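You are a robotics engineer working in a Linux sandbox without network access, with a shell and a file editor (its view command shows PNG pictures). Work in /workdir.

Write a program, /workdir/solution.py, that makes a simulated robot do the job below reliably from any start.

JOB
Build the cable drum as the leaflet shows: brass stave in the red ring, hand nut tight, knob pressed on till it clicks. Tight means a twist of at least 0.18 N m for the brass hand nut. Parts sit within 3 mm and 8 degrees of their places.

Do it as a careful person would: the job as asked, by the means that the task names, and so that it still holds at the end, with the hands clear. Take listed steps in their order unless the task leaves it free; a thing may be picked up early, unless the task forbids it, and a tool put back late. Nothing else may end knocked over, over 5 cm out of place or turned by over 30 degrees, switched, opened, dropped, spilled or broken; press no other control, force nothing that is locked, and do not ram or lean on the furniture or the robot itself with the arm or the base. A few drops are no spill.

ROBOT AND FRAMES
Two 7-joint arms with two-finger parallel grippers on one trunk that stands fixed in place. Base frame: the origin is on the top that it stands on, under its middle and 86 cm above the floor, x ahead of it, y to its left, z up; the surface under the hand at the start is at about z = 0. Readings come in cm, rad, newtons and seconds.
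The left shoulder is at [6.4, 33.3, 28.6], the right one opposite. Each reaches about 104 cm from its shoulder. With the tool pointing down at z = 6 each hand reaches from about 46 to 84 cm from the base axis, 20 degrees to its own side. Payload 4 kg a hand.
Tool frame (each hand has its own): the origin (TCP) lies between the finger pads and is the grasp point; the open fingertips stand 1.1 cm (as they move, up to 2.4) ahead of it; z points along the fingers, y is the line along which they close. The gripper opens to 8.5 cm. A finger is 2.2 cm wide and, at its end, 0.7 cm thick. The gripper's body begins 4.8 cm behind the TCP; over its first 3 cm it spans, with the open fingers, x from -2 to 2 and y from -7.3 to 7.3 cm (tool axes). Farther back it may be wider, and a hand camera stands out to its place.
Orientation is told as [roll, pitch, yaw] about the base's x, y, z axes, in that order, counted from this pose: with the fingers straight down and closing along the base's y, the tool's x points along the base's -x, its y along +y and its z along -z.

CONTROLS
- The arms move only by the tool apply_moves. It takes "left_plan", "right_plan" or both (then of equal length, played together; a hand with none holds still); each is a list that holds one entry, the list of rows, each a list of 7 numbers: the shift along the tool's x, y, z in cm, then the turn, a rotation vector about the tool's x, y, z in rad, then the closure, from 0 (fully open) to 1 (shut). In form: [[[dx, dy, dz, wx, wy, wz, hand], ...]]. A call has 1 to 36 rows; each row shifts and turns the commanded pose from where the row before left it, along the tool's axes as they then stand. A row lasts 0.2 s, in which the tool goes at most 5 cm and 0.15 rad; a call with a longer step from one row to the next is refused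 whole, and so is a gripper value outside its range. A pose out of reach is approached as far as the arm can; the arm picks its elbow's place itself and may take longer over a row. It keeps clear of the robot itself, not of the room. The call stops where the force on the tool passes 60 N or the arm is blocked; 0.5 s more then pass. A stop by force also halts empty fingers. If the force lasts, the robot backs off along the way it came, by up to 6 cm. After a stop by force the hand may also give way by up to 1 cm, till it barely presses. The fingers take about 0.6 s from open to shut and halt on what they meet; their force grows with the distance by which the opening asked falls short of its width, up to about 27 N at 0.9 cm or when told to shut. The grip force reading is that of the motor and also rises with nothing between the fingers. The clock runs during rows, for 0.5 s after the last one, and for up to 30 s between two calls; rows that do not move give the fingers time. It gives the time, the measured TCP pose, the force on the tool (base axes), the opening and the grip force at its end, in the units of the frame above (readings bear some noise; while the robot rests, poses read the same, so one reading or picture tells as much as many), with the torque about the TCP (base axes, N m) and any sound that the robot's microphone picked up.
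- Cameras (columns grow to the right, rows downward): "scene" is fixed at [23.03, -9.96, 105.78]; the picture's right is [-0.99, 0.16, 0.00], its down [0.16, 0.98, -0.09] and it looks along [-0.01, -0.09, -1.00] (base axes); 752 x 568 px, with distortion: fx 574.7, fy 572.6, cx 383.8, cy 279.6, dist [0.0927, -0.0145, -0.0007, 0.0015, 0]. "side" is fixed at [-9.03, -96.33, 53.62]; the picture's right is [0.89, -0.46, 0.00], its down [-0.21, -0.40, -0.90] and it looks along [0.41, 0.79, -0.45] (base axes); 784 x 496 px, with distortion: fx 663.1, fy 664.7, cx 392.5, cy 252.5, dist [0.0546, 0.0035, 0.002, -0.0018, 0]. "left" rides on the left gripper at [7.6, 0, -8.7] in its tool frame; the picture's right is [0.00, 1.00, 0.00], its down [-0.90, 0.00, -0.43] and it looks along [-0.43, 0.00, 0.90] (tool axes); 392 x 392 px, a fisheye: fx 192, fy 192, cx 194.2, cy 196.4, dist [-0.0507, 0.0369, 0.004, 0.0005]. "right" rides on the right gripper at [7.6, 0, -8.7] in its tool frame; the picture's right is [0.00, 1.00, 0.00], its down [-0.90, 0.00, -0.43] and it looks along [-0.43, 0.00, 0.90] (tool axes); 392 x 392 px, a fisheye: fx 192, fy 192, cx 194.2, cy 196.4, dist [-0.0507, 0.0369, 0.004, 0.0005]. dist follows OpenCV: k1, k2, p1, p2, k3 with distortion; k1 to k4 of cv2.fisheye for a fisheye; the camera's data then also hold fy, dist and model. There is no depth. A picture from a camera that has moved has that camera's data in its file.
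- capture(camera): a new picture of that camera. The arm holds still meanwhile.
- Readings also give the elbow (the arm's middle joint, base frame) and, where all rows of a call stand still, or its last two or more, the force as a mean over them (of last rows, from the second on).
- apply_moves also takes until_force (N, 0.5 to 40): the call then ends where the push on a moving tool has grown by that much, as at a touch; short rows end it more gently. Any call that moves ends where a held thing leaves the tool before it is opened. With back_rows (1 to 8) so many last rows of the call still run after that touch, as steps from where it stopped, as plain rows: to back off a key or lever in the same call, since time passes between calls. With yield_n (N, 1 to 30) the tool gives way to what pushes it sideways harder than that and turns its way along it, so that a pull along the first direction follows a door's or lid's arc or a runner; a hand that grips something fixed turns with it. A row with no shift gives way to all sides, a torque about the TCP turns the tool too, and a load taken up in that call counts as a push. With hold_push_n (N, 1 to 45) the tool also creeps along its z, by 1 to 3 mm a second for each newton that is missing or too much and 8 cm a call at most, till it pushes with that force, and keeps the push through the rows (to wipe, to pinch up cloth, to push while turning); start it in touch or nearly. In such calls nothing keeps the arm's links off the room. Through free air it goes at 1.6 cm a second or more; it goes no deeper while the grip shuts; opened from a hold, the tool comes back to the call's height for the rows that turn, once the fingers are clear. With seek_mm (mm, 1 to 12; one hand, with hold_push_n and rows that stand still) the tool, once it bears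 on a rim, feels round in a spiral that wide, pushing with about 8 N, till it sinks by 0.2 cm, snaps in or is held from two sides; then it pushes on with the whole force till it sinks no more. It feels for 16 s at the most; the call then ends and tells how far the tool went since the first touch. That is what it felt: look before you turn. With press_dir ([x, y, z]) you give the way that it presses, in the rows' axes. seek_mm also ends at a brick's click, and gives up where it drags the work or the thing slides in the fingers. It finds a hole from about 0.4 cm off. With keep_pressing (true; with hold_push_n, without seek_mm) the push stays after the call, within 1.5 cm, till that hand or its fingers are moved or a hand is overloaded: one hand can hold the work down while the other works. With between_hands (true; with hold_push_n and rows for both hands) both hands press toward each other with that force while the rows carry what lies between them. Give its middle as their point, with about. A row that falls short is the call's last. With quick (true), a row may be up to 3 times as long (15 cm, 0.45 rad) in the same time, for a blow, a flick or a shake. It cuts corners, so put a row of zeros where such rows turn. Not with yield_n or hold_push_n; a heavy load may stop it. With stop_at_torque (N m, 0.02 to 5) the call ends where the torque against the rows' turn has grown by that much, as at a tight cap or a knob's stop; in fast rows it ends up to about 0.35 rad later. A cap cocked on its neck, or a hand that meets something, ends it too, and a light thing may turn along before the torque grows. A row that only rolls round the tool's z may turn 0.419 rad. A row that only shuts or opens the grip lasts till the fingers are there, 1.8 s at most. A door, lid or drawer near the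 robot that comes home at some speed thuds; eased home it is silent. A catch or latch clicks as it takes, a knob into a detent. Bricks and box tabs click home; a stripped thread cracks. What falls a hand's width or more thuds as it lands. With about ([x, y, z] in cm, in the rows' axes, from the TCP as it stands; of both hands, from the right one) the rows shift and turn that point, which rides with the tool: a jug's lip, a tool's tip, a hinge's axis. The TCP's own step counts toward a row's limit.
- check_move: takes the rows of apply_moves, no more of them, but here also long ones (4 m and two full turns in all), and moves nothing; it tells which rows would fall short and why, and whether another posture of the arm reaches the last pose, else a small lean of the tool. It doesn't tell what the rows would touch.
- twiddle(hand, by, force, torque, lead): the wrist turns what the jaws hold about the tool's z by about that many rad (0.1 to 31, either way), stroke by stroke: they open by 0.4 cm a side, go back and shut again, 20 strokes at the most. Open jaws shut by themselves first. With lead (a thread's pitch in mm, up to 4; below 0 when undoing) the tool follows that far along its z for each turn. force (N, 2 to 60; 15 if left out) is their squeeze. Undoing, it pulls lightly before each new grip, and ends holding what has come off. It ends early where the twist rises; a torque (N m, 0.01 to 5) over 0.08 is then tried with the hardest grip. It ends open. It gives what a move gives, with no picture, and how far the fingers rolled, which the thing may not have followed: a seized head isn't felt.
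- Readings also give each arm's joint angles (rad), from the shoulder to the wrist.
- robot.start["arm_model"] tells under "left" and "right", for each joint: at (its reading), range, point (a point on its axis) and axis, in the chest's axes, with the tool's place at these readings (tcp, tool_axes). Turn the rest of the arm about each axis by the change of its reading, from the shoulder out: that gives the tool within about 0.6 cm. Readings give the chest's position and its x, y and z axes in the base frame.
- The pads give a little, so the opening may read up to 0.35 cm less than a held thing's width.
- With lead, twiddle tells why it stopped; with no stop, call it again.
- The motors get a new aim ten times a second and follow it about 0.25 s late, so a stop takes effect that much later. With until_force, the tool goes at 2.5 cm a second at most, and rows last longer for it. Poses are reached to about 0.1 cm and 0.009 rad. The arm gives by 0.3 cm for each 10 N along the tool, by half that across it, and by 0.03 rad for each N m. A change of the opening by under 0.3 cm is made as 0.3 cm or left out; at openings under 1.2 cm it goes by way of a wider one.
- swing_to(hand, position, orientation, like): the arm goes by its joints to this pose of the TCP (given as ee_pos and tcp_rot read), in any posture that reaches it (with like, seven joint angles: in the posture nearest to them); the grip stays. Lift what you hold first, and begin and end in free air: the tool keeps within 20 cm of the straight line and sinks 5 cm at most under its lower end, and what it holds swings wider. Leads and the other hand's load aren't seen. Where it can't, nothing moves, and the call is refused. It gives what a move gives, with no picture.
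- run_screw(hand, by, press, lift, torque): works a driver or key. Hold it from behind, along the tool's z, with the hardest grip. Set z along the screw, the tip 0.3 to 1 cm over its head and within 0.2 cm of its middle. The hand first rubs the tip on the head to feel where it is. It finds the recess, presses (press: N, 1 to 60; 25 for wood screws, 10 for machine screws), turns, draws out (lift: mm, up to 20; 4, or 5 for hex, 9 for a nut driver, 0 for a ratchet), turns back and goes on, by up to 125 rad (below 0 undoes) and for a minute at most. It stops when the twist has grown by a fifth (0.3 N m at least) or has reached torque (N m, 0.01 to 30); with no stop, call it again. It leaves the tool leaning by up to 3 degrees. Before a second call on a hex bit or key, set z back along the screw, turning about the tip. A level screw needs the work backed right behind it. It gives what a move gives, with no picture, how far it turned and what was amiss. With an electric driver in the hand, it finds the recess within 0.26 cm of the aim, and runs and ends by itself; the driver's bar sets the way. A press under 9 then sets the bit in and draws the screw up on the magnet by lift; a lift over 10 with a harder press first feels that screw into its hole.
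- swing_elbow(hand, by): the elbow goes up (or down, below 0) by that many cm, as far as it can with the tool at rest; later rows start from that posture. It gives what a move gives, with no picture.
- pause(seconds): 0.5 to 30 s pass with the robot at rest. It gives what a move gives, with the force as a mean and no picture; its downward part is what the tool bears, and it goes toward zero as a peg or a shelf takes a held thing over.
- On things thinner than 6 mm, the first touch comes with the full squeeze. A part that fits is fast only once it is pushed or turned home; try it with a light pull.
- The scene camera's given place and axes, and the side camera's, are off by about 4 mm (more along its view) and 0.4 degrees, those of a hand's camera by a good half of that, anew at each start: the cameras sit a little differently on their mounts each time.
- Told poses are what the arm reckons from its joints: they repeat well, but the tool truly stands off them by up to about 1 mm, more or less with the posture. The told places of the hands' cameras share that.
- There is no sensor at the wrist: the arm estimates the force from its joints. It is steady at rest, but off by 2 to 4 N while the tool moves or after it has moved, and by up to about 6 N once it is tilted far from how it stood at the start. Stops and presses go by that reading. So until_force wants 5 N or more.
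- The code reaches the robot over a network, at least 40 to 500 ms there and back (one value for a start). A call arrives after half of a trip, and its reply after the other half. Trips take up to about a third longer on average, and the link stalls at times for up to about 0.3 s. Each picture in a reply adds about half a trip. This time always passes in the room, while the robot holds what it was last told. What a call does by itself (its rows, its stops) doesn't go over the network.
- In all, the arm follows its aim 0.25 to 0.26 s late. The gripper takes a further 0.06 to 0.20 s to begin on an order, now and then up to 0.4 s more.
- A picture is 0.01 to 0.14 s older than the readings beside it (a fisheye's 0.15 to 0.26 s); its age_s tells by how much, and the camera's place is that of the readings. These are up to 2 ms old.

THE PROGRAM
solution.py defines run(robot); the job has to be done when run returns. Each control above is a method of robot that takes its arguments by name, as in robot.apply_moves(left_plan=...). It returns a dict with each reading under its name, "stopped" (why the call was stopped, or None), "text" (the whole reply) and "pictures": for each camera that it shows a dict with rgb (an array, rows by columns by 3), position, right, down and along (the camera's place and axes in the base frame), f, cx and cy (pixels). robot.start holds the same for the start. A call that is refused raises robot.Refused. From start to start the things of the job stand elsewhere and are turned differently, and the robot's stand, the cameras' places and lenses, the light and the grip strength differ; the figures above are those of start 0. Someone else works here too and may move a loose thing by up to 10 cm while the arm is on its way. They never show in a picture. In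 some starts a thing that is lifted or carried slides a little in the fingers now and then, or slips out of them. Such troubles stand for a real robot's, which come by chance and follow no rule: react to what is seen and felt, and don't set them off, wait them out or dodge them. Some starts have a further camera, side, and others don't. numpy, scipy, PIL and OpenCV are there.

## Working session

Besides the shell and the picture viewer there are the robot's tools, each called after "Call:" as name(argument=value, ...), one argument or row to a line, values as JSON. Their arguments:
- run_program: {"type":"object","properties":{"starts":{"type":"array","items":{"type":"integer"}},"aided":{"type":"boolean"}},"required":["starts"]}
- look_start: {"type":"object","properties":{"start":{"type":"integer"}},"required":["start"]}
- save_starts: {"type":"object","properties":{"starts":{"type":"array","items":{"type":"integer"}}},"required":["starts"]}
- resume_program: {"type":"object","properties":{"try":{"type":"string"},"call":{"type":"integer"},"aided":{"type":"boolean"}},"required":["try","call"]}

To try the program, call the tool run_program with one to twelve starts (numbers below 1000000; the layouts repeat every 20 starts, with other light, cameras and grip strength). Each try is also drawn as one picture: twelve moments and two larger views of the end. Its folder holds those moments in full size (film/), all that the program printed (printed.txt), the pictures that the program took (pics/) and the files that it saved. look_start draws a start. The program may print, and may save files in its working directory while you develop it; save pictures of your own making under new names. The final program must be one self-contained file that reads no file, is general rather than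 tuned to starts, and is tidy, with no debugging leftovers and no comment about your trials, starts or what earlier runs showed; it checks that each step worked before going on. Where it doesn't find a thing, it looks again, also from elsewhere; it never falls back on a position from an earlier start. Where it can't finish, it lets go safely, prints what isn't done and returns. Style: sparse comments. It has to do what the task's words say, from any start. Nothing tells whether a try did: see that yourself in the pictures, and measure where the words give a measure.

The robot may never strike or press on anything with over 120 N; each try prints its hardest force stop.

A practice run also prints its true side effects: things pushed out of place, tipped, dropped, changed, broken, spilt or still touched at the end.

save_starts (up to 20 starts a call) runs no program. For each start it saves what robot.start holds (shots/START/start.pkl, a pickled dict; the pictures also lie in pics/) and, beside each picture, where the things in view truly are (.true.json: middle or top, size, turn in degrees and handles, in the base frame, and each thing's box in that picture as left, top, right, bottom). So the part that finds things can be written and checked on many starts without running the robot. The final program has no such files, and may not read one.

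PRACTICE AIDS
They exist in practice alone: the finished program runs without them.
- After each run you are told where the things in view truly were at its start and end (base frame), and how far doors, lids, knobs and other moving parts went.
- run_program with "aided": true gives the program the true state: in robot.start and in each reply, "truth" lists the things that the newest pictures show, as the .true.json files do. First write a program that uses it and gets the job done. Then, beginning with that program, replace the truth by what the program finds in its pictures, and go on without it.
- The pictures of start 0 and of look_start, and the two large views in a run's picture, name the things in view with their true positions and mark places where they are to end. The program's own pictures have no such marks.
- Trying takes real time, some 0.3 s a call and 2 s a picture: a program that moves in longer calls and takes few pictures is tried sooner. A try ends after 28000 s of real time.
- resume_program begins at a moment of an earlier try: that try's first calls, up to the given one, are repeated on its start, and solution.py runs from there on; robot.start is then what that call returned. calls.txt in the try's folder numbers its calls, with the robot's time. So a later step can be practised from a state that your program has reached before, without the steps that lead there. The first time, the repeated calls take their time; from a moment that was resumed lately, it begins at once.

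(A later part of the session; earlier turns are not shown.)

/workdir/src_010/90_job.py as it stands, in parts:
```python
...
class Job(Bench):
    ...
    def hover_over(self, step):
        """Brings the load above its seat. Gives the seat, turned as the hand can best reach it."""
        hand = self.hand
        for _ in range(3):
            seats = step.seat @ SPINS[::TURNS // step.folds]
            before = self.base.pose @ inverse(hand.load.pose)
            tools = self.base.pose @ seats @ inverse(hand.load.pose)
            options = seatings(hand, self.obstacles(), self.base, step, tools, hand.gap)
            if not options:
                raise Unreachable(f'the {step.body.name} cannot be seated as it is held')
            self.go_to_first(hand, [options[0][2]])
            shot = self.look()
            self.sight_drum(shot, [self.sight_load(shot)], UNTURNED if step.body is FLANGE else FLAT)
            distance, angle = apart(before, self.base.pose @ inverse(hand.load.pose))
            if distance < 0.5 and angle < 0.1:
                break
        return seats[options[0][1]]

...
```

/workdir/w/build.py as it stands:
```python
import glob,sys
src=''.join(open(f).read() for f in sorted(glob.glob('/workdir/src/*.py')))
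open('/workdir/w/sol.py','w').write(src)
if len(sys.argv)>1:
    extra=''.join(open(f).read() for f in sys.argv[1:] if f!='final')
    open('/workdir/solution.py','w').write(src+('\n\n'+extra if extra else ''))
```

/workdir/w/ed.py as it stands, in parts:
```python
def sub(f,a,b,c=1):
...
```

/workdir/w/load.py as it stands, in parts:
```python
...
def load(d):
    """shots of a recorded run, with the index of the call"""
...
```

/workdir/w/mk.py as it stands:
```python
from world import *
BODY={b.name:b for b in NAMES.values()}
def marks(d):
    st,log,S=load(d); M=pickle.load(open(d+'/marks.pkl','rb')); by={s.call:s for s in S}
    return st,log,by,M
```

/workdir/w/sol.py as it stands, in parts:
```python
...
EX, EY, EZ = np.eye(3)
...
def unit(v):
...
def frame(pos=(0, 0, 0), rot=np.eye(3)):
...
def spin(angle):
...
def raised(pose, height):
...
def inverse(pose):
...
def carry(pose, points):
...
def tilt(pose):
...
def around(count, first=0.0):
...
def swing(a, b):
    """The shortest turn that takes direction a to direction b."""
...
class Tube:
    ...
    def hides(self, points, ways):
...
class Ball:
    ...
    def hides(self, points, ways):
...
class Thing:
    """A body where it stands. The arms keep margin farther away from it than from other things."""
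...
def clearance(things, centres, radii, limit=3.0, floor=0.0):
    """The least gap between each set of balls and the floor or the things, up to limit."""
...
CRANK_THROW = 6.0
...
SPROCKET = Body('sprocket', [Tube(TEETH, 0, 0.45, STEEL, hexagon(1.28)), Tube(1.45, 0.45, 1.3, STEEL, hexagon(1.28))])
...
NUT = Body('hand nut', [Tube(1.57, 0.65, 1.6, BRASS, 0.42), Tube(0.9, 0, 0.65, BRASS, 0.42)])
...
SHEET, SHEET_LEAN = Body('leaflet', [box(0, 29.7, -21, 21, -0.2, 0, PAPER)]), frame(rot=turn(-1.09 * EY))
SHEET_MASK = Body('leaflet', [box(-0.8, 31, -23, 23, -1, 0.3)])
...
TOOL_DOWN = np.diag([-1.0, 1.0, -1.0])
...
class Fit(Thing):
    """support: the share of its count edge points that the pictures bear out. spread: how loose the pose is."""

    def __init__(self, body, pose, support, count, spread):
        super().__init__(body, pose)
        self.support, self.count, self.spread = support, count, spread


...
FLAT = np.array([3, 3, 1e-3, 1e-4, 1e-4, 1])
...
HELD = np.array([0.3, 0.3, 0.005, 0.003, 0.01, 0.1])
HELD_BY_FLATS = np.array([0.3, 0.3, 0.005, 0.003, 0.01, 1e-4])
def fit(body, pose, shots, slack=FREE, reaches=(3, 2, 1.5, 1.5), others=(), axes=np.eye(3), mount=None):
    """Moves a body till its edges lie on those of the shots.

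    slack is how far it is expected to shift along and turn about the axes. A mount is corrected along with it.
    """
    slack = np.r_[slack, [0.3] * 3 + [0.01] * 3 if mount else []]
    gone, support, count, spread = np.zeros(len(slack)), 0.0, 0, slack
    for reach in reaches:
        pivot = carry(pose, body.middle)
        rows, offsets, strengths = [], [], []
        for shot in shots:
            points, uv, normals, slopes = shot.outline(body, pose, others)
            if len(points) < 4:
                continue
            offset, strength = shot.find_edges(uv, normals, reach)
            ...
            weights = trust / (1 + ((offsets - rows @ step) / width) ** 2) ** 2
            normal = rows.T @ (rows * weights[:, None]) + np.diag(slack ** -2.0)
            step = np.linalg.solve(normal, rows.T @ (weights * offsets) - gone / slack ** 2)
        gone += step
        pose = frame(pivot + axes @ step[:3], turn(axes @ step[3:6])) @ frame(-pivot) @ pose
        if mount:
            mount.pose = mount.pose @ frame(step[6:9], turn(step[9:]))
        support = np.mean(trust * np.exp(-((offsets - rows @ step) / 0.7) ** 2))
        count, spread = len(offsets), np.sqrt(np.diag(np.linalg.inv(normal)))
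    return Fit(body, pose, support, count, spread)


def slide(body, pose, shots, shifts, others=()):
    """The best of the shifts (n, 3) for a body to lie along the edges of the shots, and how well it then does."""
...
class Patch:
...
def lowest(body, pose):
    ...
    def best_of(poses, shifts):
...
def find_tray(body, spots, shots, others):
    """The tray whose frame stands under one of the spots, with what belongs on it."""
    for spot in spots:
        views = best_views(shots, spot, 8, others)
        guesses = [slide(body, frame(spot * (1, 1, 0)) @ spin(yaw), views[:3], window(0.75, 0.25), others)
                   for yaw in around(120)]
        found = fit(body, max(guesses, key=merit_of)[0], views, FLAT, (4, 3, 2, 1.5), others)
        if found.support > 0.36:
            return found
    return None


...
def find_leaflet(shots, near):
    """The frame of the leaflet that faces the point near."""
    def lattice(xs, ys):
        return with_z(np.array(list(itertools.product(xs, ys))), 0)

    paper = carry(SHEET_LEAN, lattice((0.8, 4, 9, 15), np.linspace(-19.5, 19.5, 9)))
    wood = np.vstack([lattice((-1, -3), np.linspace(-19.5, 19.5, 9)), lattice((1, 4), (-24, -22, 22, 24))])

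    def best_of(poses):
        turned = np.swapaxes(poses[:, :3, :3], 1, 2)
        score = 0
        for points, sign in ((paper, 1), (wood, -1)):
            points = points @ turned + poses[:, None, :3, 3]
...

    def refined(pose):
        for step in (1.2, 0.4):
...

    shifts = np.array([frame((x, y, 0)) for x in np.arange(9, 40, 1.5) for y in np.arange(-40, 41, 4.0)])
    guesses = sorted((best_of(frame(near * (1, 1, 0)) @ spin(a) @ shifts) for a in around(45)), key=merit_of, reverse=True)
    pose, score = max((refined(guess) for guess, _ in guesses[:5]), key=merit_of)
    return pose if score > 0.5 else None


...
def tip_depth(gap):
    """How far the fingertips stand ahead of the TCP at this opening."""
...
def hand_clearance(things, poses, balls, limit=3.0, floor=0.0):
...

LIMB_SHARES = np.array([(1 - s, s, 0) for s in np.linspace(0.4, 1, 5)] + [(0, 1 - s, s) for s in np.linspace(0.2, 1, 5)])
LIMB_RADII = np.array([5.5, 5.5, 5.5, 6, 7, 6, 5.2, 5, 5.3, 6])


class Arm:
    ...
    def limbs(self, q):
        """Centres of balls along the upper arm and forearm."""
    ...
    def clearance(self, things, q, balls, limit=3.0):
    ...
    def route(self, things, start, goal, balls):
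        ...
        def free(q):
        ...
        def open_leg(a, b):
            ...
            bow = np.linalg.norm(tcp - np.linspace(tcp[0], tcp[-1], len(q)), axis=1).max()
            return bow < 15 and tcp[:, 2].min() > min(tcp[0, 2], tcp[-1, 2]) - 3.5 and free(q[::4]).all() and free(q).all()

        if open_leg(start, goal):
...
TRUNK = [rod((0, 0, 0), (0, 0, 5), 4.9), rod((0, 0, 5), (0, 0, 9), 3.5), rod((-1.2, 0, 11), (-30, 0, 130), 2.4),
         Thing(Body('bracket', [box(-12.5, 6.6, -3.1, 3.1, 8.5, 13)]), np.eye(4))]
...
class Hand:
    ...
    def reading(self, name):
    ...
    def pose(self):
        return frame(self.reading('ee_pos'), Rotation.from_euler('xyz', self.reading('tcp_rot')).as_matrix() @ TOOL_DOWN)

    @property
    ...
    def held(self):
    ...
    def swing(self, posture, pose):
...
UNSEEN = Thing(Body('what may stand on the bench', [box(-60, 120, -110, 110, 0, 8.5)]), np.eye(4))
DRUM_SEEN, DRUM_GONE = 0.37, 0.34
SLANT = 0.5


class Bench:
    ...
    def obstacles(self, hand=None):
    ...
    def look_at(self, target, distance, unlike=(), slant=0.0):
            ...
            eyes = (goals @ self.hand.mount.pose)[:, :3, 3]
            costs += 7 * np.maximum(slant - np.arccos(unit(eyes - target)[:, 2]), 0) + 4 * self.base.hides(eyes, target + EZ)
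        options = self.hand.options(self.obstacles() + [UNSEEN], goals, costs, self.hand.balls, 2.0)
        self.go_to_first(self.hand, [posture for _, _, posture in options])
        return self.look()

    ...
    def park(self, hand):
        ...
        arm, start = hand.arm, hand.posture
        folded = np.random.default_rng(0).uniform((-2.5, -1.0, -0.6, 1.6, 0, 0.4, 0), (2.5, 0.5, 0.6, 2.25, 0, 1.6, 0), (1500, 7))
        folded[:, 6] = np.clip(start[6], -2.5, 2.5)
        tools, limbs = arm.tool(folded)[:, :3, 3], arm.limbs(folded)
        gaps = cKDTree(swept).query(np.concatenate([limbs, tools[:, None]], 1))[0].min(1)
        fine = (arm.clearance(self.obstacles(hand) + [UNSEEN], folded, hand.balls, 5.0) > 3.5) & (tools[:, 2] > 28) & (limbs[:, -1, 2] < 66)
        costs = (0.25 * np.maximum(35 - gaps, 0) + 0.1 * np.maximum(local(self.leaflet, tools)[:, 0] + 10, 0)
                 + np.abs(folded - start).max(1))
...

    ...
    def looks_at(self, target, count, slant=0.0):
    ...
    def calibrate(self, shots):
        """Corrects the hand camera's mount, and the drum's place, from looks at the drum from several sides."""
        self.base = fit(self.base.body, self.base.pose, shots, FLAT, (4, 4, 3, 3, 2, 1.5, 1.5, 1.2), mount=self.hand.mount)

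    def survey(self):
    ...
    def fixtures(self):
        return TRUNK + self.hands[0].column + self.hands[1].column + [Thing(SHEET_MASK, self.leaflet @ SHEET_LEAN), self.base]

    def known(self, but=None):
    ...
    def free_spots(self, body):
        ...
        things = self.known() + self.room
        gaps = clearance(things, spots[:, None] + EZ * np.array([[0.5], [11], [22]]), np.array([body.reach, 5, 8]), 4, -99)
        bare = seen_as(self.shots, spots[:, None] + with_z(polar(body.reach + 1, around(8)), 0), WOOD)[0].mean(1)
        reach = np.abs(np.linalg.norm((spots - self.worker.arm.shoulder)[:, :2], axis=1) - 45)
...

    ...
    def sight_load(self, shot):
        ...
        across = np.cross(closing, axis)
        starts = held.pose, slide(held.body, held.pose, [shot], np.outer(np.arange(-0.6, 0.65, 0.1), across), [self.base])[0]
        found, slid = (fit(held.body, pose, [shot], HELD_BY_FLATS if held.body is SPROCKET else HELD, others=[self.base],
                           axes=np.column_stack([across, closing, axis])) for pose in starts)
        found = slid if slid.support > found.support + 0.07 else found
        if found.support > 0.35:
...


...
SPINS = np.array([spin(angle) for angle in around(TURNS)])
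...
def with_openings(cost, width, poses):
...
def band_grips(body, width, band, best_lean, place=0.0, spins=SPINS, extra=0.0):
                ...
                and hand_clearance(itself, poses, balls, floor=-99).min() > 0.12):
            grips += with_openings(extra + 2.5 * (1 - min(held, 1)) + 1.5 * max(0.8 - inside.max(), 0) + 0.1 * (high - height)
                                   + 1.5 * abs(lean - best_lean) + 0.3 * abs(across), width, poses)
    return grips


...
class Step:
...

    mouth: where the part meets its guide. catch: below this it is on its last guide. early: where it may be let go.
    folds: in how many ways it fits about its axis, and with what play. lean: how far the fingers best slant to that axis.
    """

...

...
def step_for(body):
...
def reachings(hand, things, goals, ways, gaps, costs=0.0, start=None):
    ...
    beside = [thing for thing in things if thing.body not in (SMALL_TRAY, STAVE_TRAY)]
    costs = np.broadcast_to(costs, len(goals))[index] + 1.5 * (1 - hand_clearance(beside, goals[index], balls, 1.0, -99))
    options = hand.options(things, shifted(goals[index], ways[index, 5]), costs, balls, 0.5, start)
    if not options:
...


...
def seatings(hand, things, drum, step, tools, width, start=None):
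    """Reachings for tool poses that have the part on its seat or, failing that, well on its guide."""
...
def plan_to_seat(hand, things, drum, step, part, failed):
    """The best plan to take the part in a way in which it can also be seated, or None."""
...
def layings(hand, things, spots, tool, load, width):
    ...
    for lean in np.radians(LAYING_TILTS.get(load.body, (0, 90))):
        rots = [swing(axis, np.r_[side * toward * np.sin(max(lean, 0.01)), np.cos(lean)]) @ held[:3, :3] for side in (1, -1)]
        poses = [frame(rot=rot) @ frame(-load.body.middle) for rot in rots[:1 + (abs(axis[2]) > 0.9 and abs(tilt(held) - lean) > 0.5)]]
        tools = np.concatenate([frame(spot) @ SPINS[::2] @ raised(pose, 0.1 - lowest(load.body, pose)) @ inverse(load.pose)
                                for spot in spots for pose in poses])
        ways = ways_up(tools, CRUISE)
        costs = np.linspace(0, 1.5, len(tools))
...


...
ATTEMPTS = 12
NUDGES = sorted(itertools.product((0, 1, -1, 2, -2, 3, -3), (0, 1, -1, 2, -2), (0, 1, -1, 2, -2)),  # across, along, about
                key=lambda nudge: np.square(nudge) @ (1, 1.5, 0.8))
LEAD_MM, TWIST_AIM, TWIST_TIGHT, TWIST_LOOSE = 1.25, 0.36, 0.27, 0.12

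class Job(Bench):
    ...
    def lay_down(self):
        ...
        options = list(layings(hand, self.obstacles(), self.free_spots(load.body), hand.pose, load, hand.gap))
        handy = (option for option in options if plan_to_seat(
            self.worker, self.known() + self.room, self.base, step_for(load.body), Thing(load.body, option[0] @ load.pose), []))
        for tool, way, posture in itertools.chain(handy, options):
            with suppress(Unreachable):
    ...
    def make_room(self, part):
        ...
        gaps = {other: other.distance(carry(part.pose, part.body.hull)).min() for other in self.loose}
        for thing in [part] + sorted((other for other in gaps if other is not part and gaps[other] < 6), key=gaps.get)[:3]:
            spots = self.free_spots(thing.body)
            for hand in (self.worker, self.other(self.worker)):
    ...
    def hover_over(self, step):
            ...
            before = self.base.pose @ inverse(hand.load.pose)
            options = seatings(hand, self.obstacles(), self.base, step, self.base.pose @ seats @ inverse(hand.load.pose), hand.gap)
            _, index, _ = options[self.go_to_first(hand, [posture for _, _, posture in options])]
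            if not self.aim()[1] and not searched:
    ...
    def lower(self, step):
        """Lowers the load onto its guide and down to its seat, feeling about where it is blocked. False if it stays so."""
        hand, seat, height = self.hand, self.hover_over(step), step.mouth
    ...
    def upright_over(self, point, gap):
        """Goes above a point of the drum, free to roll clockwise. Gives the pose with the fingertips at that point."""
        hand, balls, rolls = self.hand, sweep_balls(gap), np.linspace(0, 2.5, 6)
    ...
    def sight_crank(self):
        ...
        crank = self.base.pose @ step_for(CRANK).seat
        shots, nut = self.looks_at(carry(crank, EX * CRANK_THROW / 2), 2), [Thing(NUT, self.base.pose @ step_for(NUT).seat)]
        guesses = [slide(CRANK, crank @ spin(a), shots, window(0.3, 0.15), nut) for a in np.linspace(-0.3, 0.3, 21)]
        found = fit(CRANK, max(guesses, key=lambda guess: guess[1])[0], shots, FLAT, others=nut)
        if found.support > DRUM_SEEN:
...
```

```bash
cd /workdir; grep -n "\.count\b\|\.spread\b" src/*.py w/dev.py w/drop.py w/b7.py w/p7.py w/m1.py w/t9.py w/snap.py w/sn.py; grep -n "Fit(" src/*.py w/*.py | grep -v "^w/sol.py" | cut -c1-160; cat w/ed.py; cat w/drop.py; cat w/replay.py | head -60
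```

```text
src/30_vision.py:154:        self.support, self.count, self.spread = support, count, spread
w/b7.py:19:    return dict(sup=f.support,lines=max(slide(f.body,f.pose,shots,np.zeros((1,3)),others)[1],0),col=colouring(f,shots,others),gap=float(clearance(others,pts,np.zeros(len(pts)))),n=f.count,bare=bare_around(f,shots,masked),views=len(shots))
src/30_vision.py:149:class Fit(Thing):
src/30_vision.py:204:    return Fit(body, pose, support, count, spread)
w/p5.py:20:            F=[f0,f1,f2]; e=[np.linalg.norm((f.pose-T)[:2,3]) for f in F]; w=[merit(raised_:=Fit(b,raised(f.pose,0),f.support,0,0),[s],[]) for f in F
def sub(f,a,b,c=1):
    f=__import__('glob').glob(f'/workdir/src/{f}*')[0] if f[0].isdigit() else f
    s=open(f).read(); assert a in s,(f,a); open(f,'w').write(s.replace(a,b,c))
def cut(f,a,b,new):
    f=__import__('glob').glob(f'/workdir/src/{f}*')[0] if f[0].isdigit() else f
    s=open(f).read(); i=s.index(a); j=s.index(b,i) if b else len(s); open(f,'w').write(s[:i]+new+s[j:])

# practice only: drops parts on purpose, and goes on after an impasse
class _X: rng=None; rows=None; tried=set(); p=0.5
def _drop(s):
    _X.rows=None; h=s.held; _say('DROP',h.body.name,h.middle,brief=True)
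    _follow(s,[s.pose]); s.closure=float(np.clip(1-(s.gap+1.2)/OPEN,0,1)); _follow(s,[s.pose]*2); s.closure=1.0; _follow(s,[s.pose])
    return 'injected slip'
_follow,_swing=Hand.follow,Hand.swing
def _f(s,poses,**k):
    if _X.rows is not None and s.load:
        if k: _X.rows=None
        elif len(poses)>=_X.rows: return _follow(s,poses[:_X.rows]) or _drop(s)
        else: _X.rows-=len(poses)
    return _follow(s,poses,**k)
def _s(s,*a):
    r=_swing(s,*a)
    if _X.rows is not None and s.load:
        _X.rows-=8
        if _X.rows<=0: return r or _drop(s)
    return r
Hand.follow,Hand.swing=_f,_s
def _b(s,part,plan):
    _X.rows=None
    if _D.step not in _X.tried and _X.rng.random()<_X.p: _X.rows=int(_X.rng.integers(2,8) if _X.rng.random()<.55 else _X.rng.integers(8,22))
    _X.tried.add(_D.step)
_wrap(Job,'take',_b)
_install=Job.install
def _i(s,step):
    _X.rng=_X.rng or np.random.default_rng(int(s.link.robot.start['pictures']['scene']['rgb'].sum()))
    try: _install(s,step)
    except Impasse as e:
        _D.fails.append(f'[{len(_D.R.log)}] IMPASSE {e}')
        if step.body in (NUT,KNOB) or s.hand.load or 'drum' in str(e): raise
        s.lost=None
Job.install=_i
Job.tighten=Job.press_on=lambda s,step:None
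"""python3 w/replay.py RUNDIR [ncalls] : replays the recorded replies into the current sources (+dev); 'mock' continues kinematically"""
import sys,pickle,glob,numpy as np
src=''.join(open(f).read() for f in sorted(glob.glob('/workdir/src/*.py')))+'\n\n'+open('/workdir/w/dev.py').read()
open('/tmp/replay_sol.py','w').write(src); sys.path.insert(0,'/tmp')
import replay_sol as S
class End(BaseException): pass
class Replay:
    class Refused(Exception): pass
    def __init__(s,d,n=10**9):
        s.start,s.log=pickle.load(open(d+'/rec.pkl','rb')); s.i=0; s.n=min(n,len(s.log))
    def __getattr__(s,name):
        def f(**kw):
            if s.i>=s.n or s.log[s.i][0]!=name: raise End(f'at {s.i}: asked {name}')
            o=s.log[s.i][2]; s.i+=1
            if isinstance(o,str): raise s.Refused(o)
            return o
        return f
def replay(d,n=10**9):
    S._D.quiet=True
    try: S.run(Replay(d,n))
    except End as e: print('end',e)
    return S._D.job
if __name__=='__main__':
    replay(sys.argv[1],*map(int,sys.argv[2:])); print('\n'.join(S._D.lines[-25:]))
```

```bash
cd /workdir; cat > /tmp/e1.py <<'E'
from ed import *
sub('30','''    """support: the share of its count edge points that the pictures bear out. spread: how loose the pose is."""

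    def __init__(self, body, pose, support, count, spread):
        super().__init__(body, pose)
        self.support, self.count, self.spread = support, count, spread
''','''    """A thing as it was fitted to pictures. support is the share of its edge points that they bear out."""

    def __init__(self, body, pose, support):
        super().__init__(body, pose)
        self.support = support
''')
sub('30',"gone, support, count, spread = np.zeros(len(slack)), 0.0, 0, slack","gone, support = np.zeros(len(slack)), 0.0")
sub('30',"        count, spread = len(offsets), np.sqrt(np.diag(np.linalg.inv(normal)))\n","")
sub('30',"Fit(body, pose, support, count, spread)","Fit(body, pose, support)")
sub('40',"""    guesses = sorted((best_of(frame(near * (1, 1, 0)) @ spin(a) @ shifts) for a in around(45)), key=merit_of, reverse=True)
    pose, score = max((refined(guess) for guess, _ in guesses[:5]), key=merit_of)
""","""    guesses = sorted((best_of(frame(near * (1, 1, 0)) @ spin(a) @ shifts) for a in around(45)), key=merit_of)
    pose, score = max((refined(guess) for guess, _ in guesses[-5:]), key=merit_of)
""")
sub('50',"""LIMB_SHARES = np.array([(1 - s, s, 0) for s in np.linspace(0.4, 1, 5)] + [(0, 1 - s, s) for s in np.linspace(0.2, 1, 5)])
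""","""LIMB_SHARES = np.array([(1 - s, s, 0) for s in np.linspace(0.4, 1, 5)]
                       + [(0, 1 - s, s) for s in np.linspace(0.2, 1, 5)])
""")
sub('50',"""            return bow < 15 and tcp[:, 2].min() > min(tcp[0, 2], tcp[-1, 2]) - 3.5 and free(q[::4]).all() and free(q).all()
""","""            dip = min(tcp[0, 2], tcp[-1, 2]) - tcp[:, 2].min()
            return bow < 15 and dip < 3.5 and free(q[::4]).all() and free(q).all()
""")
sub('60',"""        return frame(self.reading('ee_pos'), Rotation.from_euler('xyz', self.reading('tcp_rot')).as_matrix() @ TOOL_DOWN)
""","""        rot = Rotation.from_euler('xyz', self.reading('tcp_rot')).as_matrix()
        return frame(self.reading('ee_pos'), rot @ TOOL_DOWN)
""")
sub('70',"""            costs += 7 * np.maximum(slant - np.arccos(unit(eyes - target)[:, 2]), 0) + 4 * self.base.hides(eyes, target + EZ)
""","""            costs += 7 * np.maximum(slant - np.arccos(unit(eyes - target)[:, 2]), 0)
            costs += 4 * self.base.hides(eyes, target + EZ)
""")
sub('70',"""        folded = np.random.default_rng(0).uniform((-2.5, -1.0, -0.6, 1.6, 0, 0.4, 0), (2.5, 0.5, 0.6, 2.25, 0, 1.6, 0), (1500, 7))
""","""        folded = np.random.default_rng(0).uniform(*FOLDED, (1500, 7))
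""")
sub('70',"""        fine = (arm.clearance(self.obstacles(hand) + [UNSEEN], folded, hand.balls, 5.0) > 3.5) & (tools[:, 2] > 28) & (limbs[:, -1, 2] < 66)
""","""        room = arm.clearance(self.obstacles(hand) + [UNSEEN], folded, hand.balls, 5.0)
        fine = (room > 3.5) & (tools[:, 2] > 28) & (limbs[:, -1, 2] < 66)
""")
sub('70',"SLANT = 0.5\n","SLANT = 0.5\nFOLDED = (-2.5, -1.0, -0.6, 1.6, 0, 0.4, 0), (2.5, 0.5, 0.6, 2.25, 0, 1.6, 0)  # joint ranges of an arm at rest\n")
sub('70',"""        self.base = fit(self.base.body, self.base.pose, shots, FLAT, (4, 4, 3, 3, 2, 1.5, 1.5, 1.2), mount=self.hand.mount)
""","""        reaches = 4, 4, 3, 3, 2, 1.5, 1.5, 1.2
        self.base = fit(self.base.body, self.base.pose, shots, FLAT, reaches, mount=self.hand.mount)
""")
sub('70',"""        return TRUNK + self.hands[0].column + self.hands[1].column + [Thing(SHEET_MASK, self.leaflet @ SHEET_LEAN), self.base]
""","""        columns = self.hands[0].column + self.hands[1].column
        return TRUNK + columns + [Thing(SHEET_MASK, self.leaflet @ SHEET_LEAN), self.base]
""")
sub('70',"""        gaps = clearance(things, spots[:, None] + EZ * np.array([[0.5], [11], [22]]), np.array([body.reach, 5, 8]), 4, -99)
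""","""        gaps = clearance(things, spots[:, None] + np.outer((0.5, 11, 22), EZ), np.array([body.reach, 5, 8]), 4, -99)
""")
sub('70',"""        starts = held.pose, slide(held.body, held.pose, [shot], np.outer(np.arange(-0.6, 0.65, 0.1), across), [self.base])[0]
        found, slid = (fit(held.body, pose, [shot], HELD_BY_FLATS if held.body is SPROCKET else HELD, others=[self.base],
                           axes=np.column_stack([across, closing, axis])) for pose in starts)
""","""        slack, axes = HELD_BY_FLATS if held.body is SPROCKET else HELD, np.column_stack([across, closing, axis])
        shifts = np.outer(np.arange(-0.6, 0.65, 0.1), across)
        starts = held.pose, slide(held.body, held.pose, [shot], shifts, [self.base])[0]
        found, slid = (fit(held.body, pose, [shot], slack, others=[self.base], axes=axes) for pose in starts)
""")
sub('80',"""            grips += with_openings(extra + 2.5 * (1 - min(held, 1)) + 1.5 * max(0.8 - inside.max(), 0) + 0.1 * (high - height)
                                   + 1.5 * abs(lean - best_lean) + 0.3 * abs(across), width, poses)
""","""            weak = 2.5 * (1 - min(held, 1)) + 1.5 * max(0.8 - inside.max(), 0) + 0.3 * abs(across)
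            grips += with_openings(extra + weak + 0.1 * (high - height) + 1.5 * abs(lean - best_lean), width, poses)
""")
sub('80',"""    mouth: where the part meets its guide. catch: below this it is on its last guide. early: where it may be let go.
    folds: in how many ways it fits about its axis, and with what play. lean: how far the fingers best slant to that axis.
""","""    mouth: where the part meets its guide. catch: below this it is on its last guide. early: where it may be let go.
    folds, play: in how many ways it fits about its axis, and how loosely. lean: the fingers' best slant to that axis.
""")
sub('80',"""    costs = np.broadcast_to(costs, len(goals))[index] + 1.5 * (1 - hand_clearance(beside, goals[index], balls, 1.0, -99))
""","""    crowding = 1 - hand_clearance(beside, goals[index], balls, 1.0, -99)
    costs = np.broadcast_to(costs, len(goals))[index] + 1.5 * crowding
""")
sub('80',"""        rots = [swing(axis, np.r_[side * toward * np.sin(max(lean, 0.01)), np.cos(lean)]) @ held[:3, :3] for side in (1, -1)]
        poses = [frame(rot=rot) @ frame(-load.body.middle) for rot in rots[:1 + (abs(axis[2]) > 0.9 and abs(tilt(held) - lean) > 0.5)]]
        tools = np.concatenate([frame(spot) @ SPINS[::2] @ raised(pose, 0.1 - lowest(load.body, pose)) @ inverse(load.pose)
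                                for spot in spots for pose in poses])
""","""        sides = (1, -1) if abs(axis[2]) > 0.9 and abs(tilt(held) - lean) > 0.5 else (1,)
        axes = [np.r_[side * toward * np.sin(max(lean, 0.01)), np.cos(lean)] for side in sides]
        poses = [frame(rot=swing(axis, goal) @ held[:3, :3]) @ frame(-load.body.middle) for goal in axes]
        poses = [raised(pose, 0.1 - lowest(load.body, pose)) @ inverse(load.pose) for pose in poses]
        tools = np.concatenate([frame(spot) @ SPINS[::2] @ pose for spot in spots for pose in poses])
""")
sub('90',"""NUDGES = sorted(itertools.product((0, 1, -1, 2, -2, 3, -3), (0, 1, -1, 2, -2), (0, 1, -1, 2, -2)),  # across, along, about
                key=lambda nudge: np.square(nudge) @ (1, 1.5, 0.8))
""","""NUDGES = sorted(itertools.product((0, 1, -1, 2, -2, 3, -3), (0, 1, -1, 2, -2), (0, 1, -1, 2, -2)),
                key=lambda nudge: np.square(nudge) @ (1, 1.5, 0.8))  # across the fingers, along them, about the axis
""")
sub('90',"""        handy = (option for option in options if plan_to_seat(
            self.worker, self.known() + self.room, self.base, step_for(load.body), Thing(load.body, option[0] @ load.pose), []))
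""","""        things, step = self.known() + self.room, step_for(load.body)
        handy = (option for option in options
                 if plan_to_seat(self.worker, things, self.base, step, Thing(load.body, option[0] @ load.pose), []))
""")
sub('90',"""        for thing in [part] + sorted((other for other in gaps if other is not part and gaps[other] < 6), key=gaps.get)[:3]:
""","""        neighbours = sorted((other for other in gaps if other is not part and gaps[other] < 6), key=gaps.get)
        for thing in [part] + neighbours[:3]:
""")
sub('90',"""            options = seatings(hand, self.obstacles(), self.base, step, self.base.pose @ seats @ inverse(hand.load.pose), hand.gap)
""","""            tools = self.base.pose @ seats @ inverse(hand.load.pose)
            options = seatings(hand, self.obstacles(), self.base, step, tools, hand.gap)
""")
sub('90','''"""Lowers the load onto its guide and down to its seat, feeling about where it is blocked. False if it stays so."""''','''"""Lowers the load along its guide to its seat, feeling about where it is blocked. False if it stays blocked."""''')
sub('90','''"""Goes above a point of the drum, free to roll clockwise. Gives the pose with the fingertips at that point."""''','''"""Goes above a point of the drum, free to roll clockwise. Gives the pose with the fingertips at that point."""''')
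sub('90',"""        shots, nut = self.looks_at(carry(crank, EX * CRANK_THROW / 2), 2), [Thing(NUT, self.base.pose @ step_for(NUT).seat)]
""","""        shots = self.looks_at(carry(crank, EX * CRANK_THROW / 2), 2)
        nut = [Thing(NUT, self.base.pose @ step_for(NUT).seat)]
""")
sub('90',"max(guesses, key=lambda guess: guess[1])[0]","max(guesses, key=merit_of)[0]")
sub('w/b7.py',"n=f.count,","n=0,")
E
PYTHONPATH=w python3 /tmp/e1.py; awk 'length>120{print FILENAME": "FNR": "length": "$0}' src/*.py
```

```text
src/90_job.py: 289: 122:         return frame(carry(self.base.pose, point) + EZ * tip_depth(gap), swing(hand.pose[:3, 2], -EZ) @ hand.pose[:3, :3])
```

```bash
cd /workdir; cat > /tmp/e1.py <<'E'
from ed import *
sub('90',"""        return frame(carry(self.base.pose, point) + EZ * tip_depth(gap), swing(hand.pose[:3, 2], -EZ) @ hand.pose[:3, :3])
""","""        upright = swing(hand.pose[:3, 2], -EZ) @ hand.pose[:3, :3]
        return frame(carry(self.base.pose, point) + EZ * tip_depth(gap), upright)
""")
E
PYTHONPATH=w python3 /tmp/e1.py; awk 'length>120{print FILENAME": "FNR": "length": "$0}' src/*.py; export OMP_NUM_THREADS=1; ls -laS runs/*/rec.pkl | head -8; time python3 w/replay.py runs/014_start42 2>&1 | tail -12 | cut -c1-200; tail -8 runs/014_start42/dev.txt | cut -c1-200
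```

```text
-rw-r--r-- 1 agent agent 39584218 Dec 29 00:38 runs/014_start42/rec.pkl
-rw-r--r-- 1 agent agent 39151952 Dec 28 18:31 runs/010_start6/rec.pkl
-rw-r--r-- 1 agent agent 38227425 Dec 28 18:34 runs/010_start10/rec.pkl
-rw-r--r-- 1 agent agent 29983231 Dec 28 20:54 runs/012_start16/rec.pkl
-rw-r--r-- 1 agent agent 28125661 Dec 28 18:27 runs/010_start2/rec.pkl
-rw-r--r-- 1 agent agent 24247474 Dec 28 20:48 runs/012_start7/rec.pkl
-rw-r--r-- 1 agent agent 23821981 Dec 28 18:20 runs/010_start0/rec.pkl
-rw-r--r-- 1 agent agent 21617654 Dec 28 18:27 runs/010_start1/rec.pkl
Still running in the background as job /tmp/bash_jobs.1000/93a7b4c34d11 (pid 1723).
```

```bash
cd /workdir; tail -25 /tmp/bash_jobs.1000/93a7b4c34d11/stdout | cut -c1-200; cat /tmp/bash_jobs.1000/93a7b4c34d11/stderr; python3 w/build.py final; python3 -c "
import solution" && tail -22 solution.py
```

```text
-rw-r--r-- 1 agent agent 29983231 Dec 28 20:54 runs/012_start16/rec.pkl
-rw-r--r-- 1 agent agent 28125661 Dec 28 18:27 runs/010_start2/rec.pkl
-rw-r--r-- 1 agent agent 24247474 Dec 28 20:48 runs/012_start7/rec.pkl
-rw-r--r-- 1 agent agent 23821981 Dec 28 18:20 runs/010_start0/rec.pkl
-rw-r--r-- 1 agent agent 21617654 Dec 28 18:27 runs/010_start1/rec.pkl
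[181] heard thud, thud
[186]  find silver stave 0.10 [48.53 49.46  3.  ] | err [12.03 19.56 -0.7 ] tilt 61.0/0 2
[192]  find silver stave 0.11 [73.76 42.67  0.7 ] | err [37.26 12.77 -3.  ] tilt 90.0/0 4
[204]  find silver stave 0.21 [30.17 24.67  3.78] | err [-1.63  0.27  0.08] tilt 49.9/0 8
[211]  find silver stave 0.14 [  7.45 -13.2    0.76] | err [-24.35 -37.6   -2.94] tilt 82.0/0 10
[229]  find silver stave 0.14 [29.85 21.48  2.03] | err [-1.95 -2.92 -1.67] tilt 53.4/0 16
[235]  find silver stave 0.19 [31.7  22.85  5.37] | err [-0.1  -1.55  1.67] tilt 0.0/0 18
[261]  find silver stave 0.16 [26.52 28.1   4.57] | err [-2.08  1.    0.87] tilt 0.0/0 26
[268]  find silver stave 0.11 [  8.44 -12.66   1.22] | err [-23.36 -37.06  -2.48] tilt 75.9/0 28
[286]  find silver stave 0.14 [26.52 28.11  4.57] | err [-2.08  1.01  0.87] tilt 0.0/0 34
[292]  find silver stave 0.11 [73.9  42.71  0.7 ] | err [37.4  12.81 -3.  ] tilt 90.0/0 36
[292] TROUBLE the silver stave is not in sight (merit 0.10 gap 0.0)
[211]  find silver stave 0.14 [  7.45 -13.2    0.76] | err [-24.35 -37.6   -2.94] tilt 82.0/0 10
[229]  find silver stave 0.14 [29.85 21.48  2.03] | err [-1.95 -2.92 -1.67] tilt 53.4/0 16
[235]  find silver stave 0.19 [31.7  22.85  5.37] | err [-0.1  -1.55  1.67] tilt 0.0/0 18
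[261]  find silver stave 0.16 [26.52 28.1   4.57] | err [-2.08  1.    0.87] tilt 0.0/0 26
[268]  find silver stave 0.11 [  8.44 -12.66   1.22] | err [-23.36 -37.06  -2.48] tilt 75.9/0 28
[286]  find silver stave 0.14 [26.52 28.11  4.57] | err [-2.08  1.01  0.87] tilt 0.0/0 34
[292]  find silver stave 0.11 [73.9  42.71  0.7 ] | err [37.4  12.81 -3.  ] tilt 90.0/0 36
[292] TROUBLE the silver stave is not in sight (merit 0.10 gap 0.0)

real	12m23.048s
user	11m51.779s
sys	0m2.470s
        with suppress(Trouble):
            if hand.load:
                self.retreat = hand.pose[:3, 3] - np.outer((30, 0), EZ)
                hand.glide(raised(hand.pose, -30), until_force=TOUCH)
                self.let_go()
            hand.ease(raised(hand.pose, 6))


def run(robot):
    job, undone = Job(robot), list(STEPS)
    try:
        job.take_stock()
        for step in STEPS:
            job.install(step)
            if step.body is NUT:
                job.tighten(step)
            if step.body is KNOB:
                job.press_on(step)
            undone.remove(step)
    except Trouble as trouble:
        print(f'Stopped: {trouble}. Not done: ' + ', '.join(step.body.name for step in undone) + '.')
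    job.withdraw()
```

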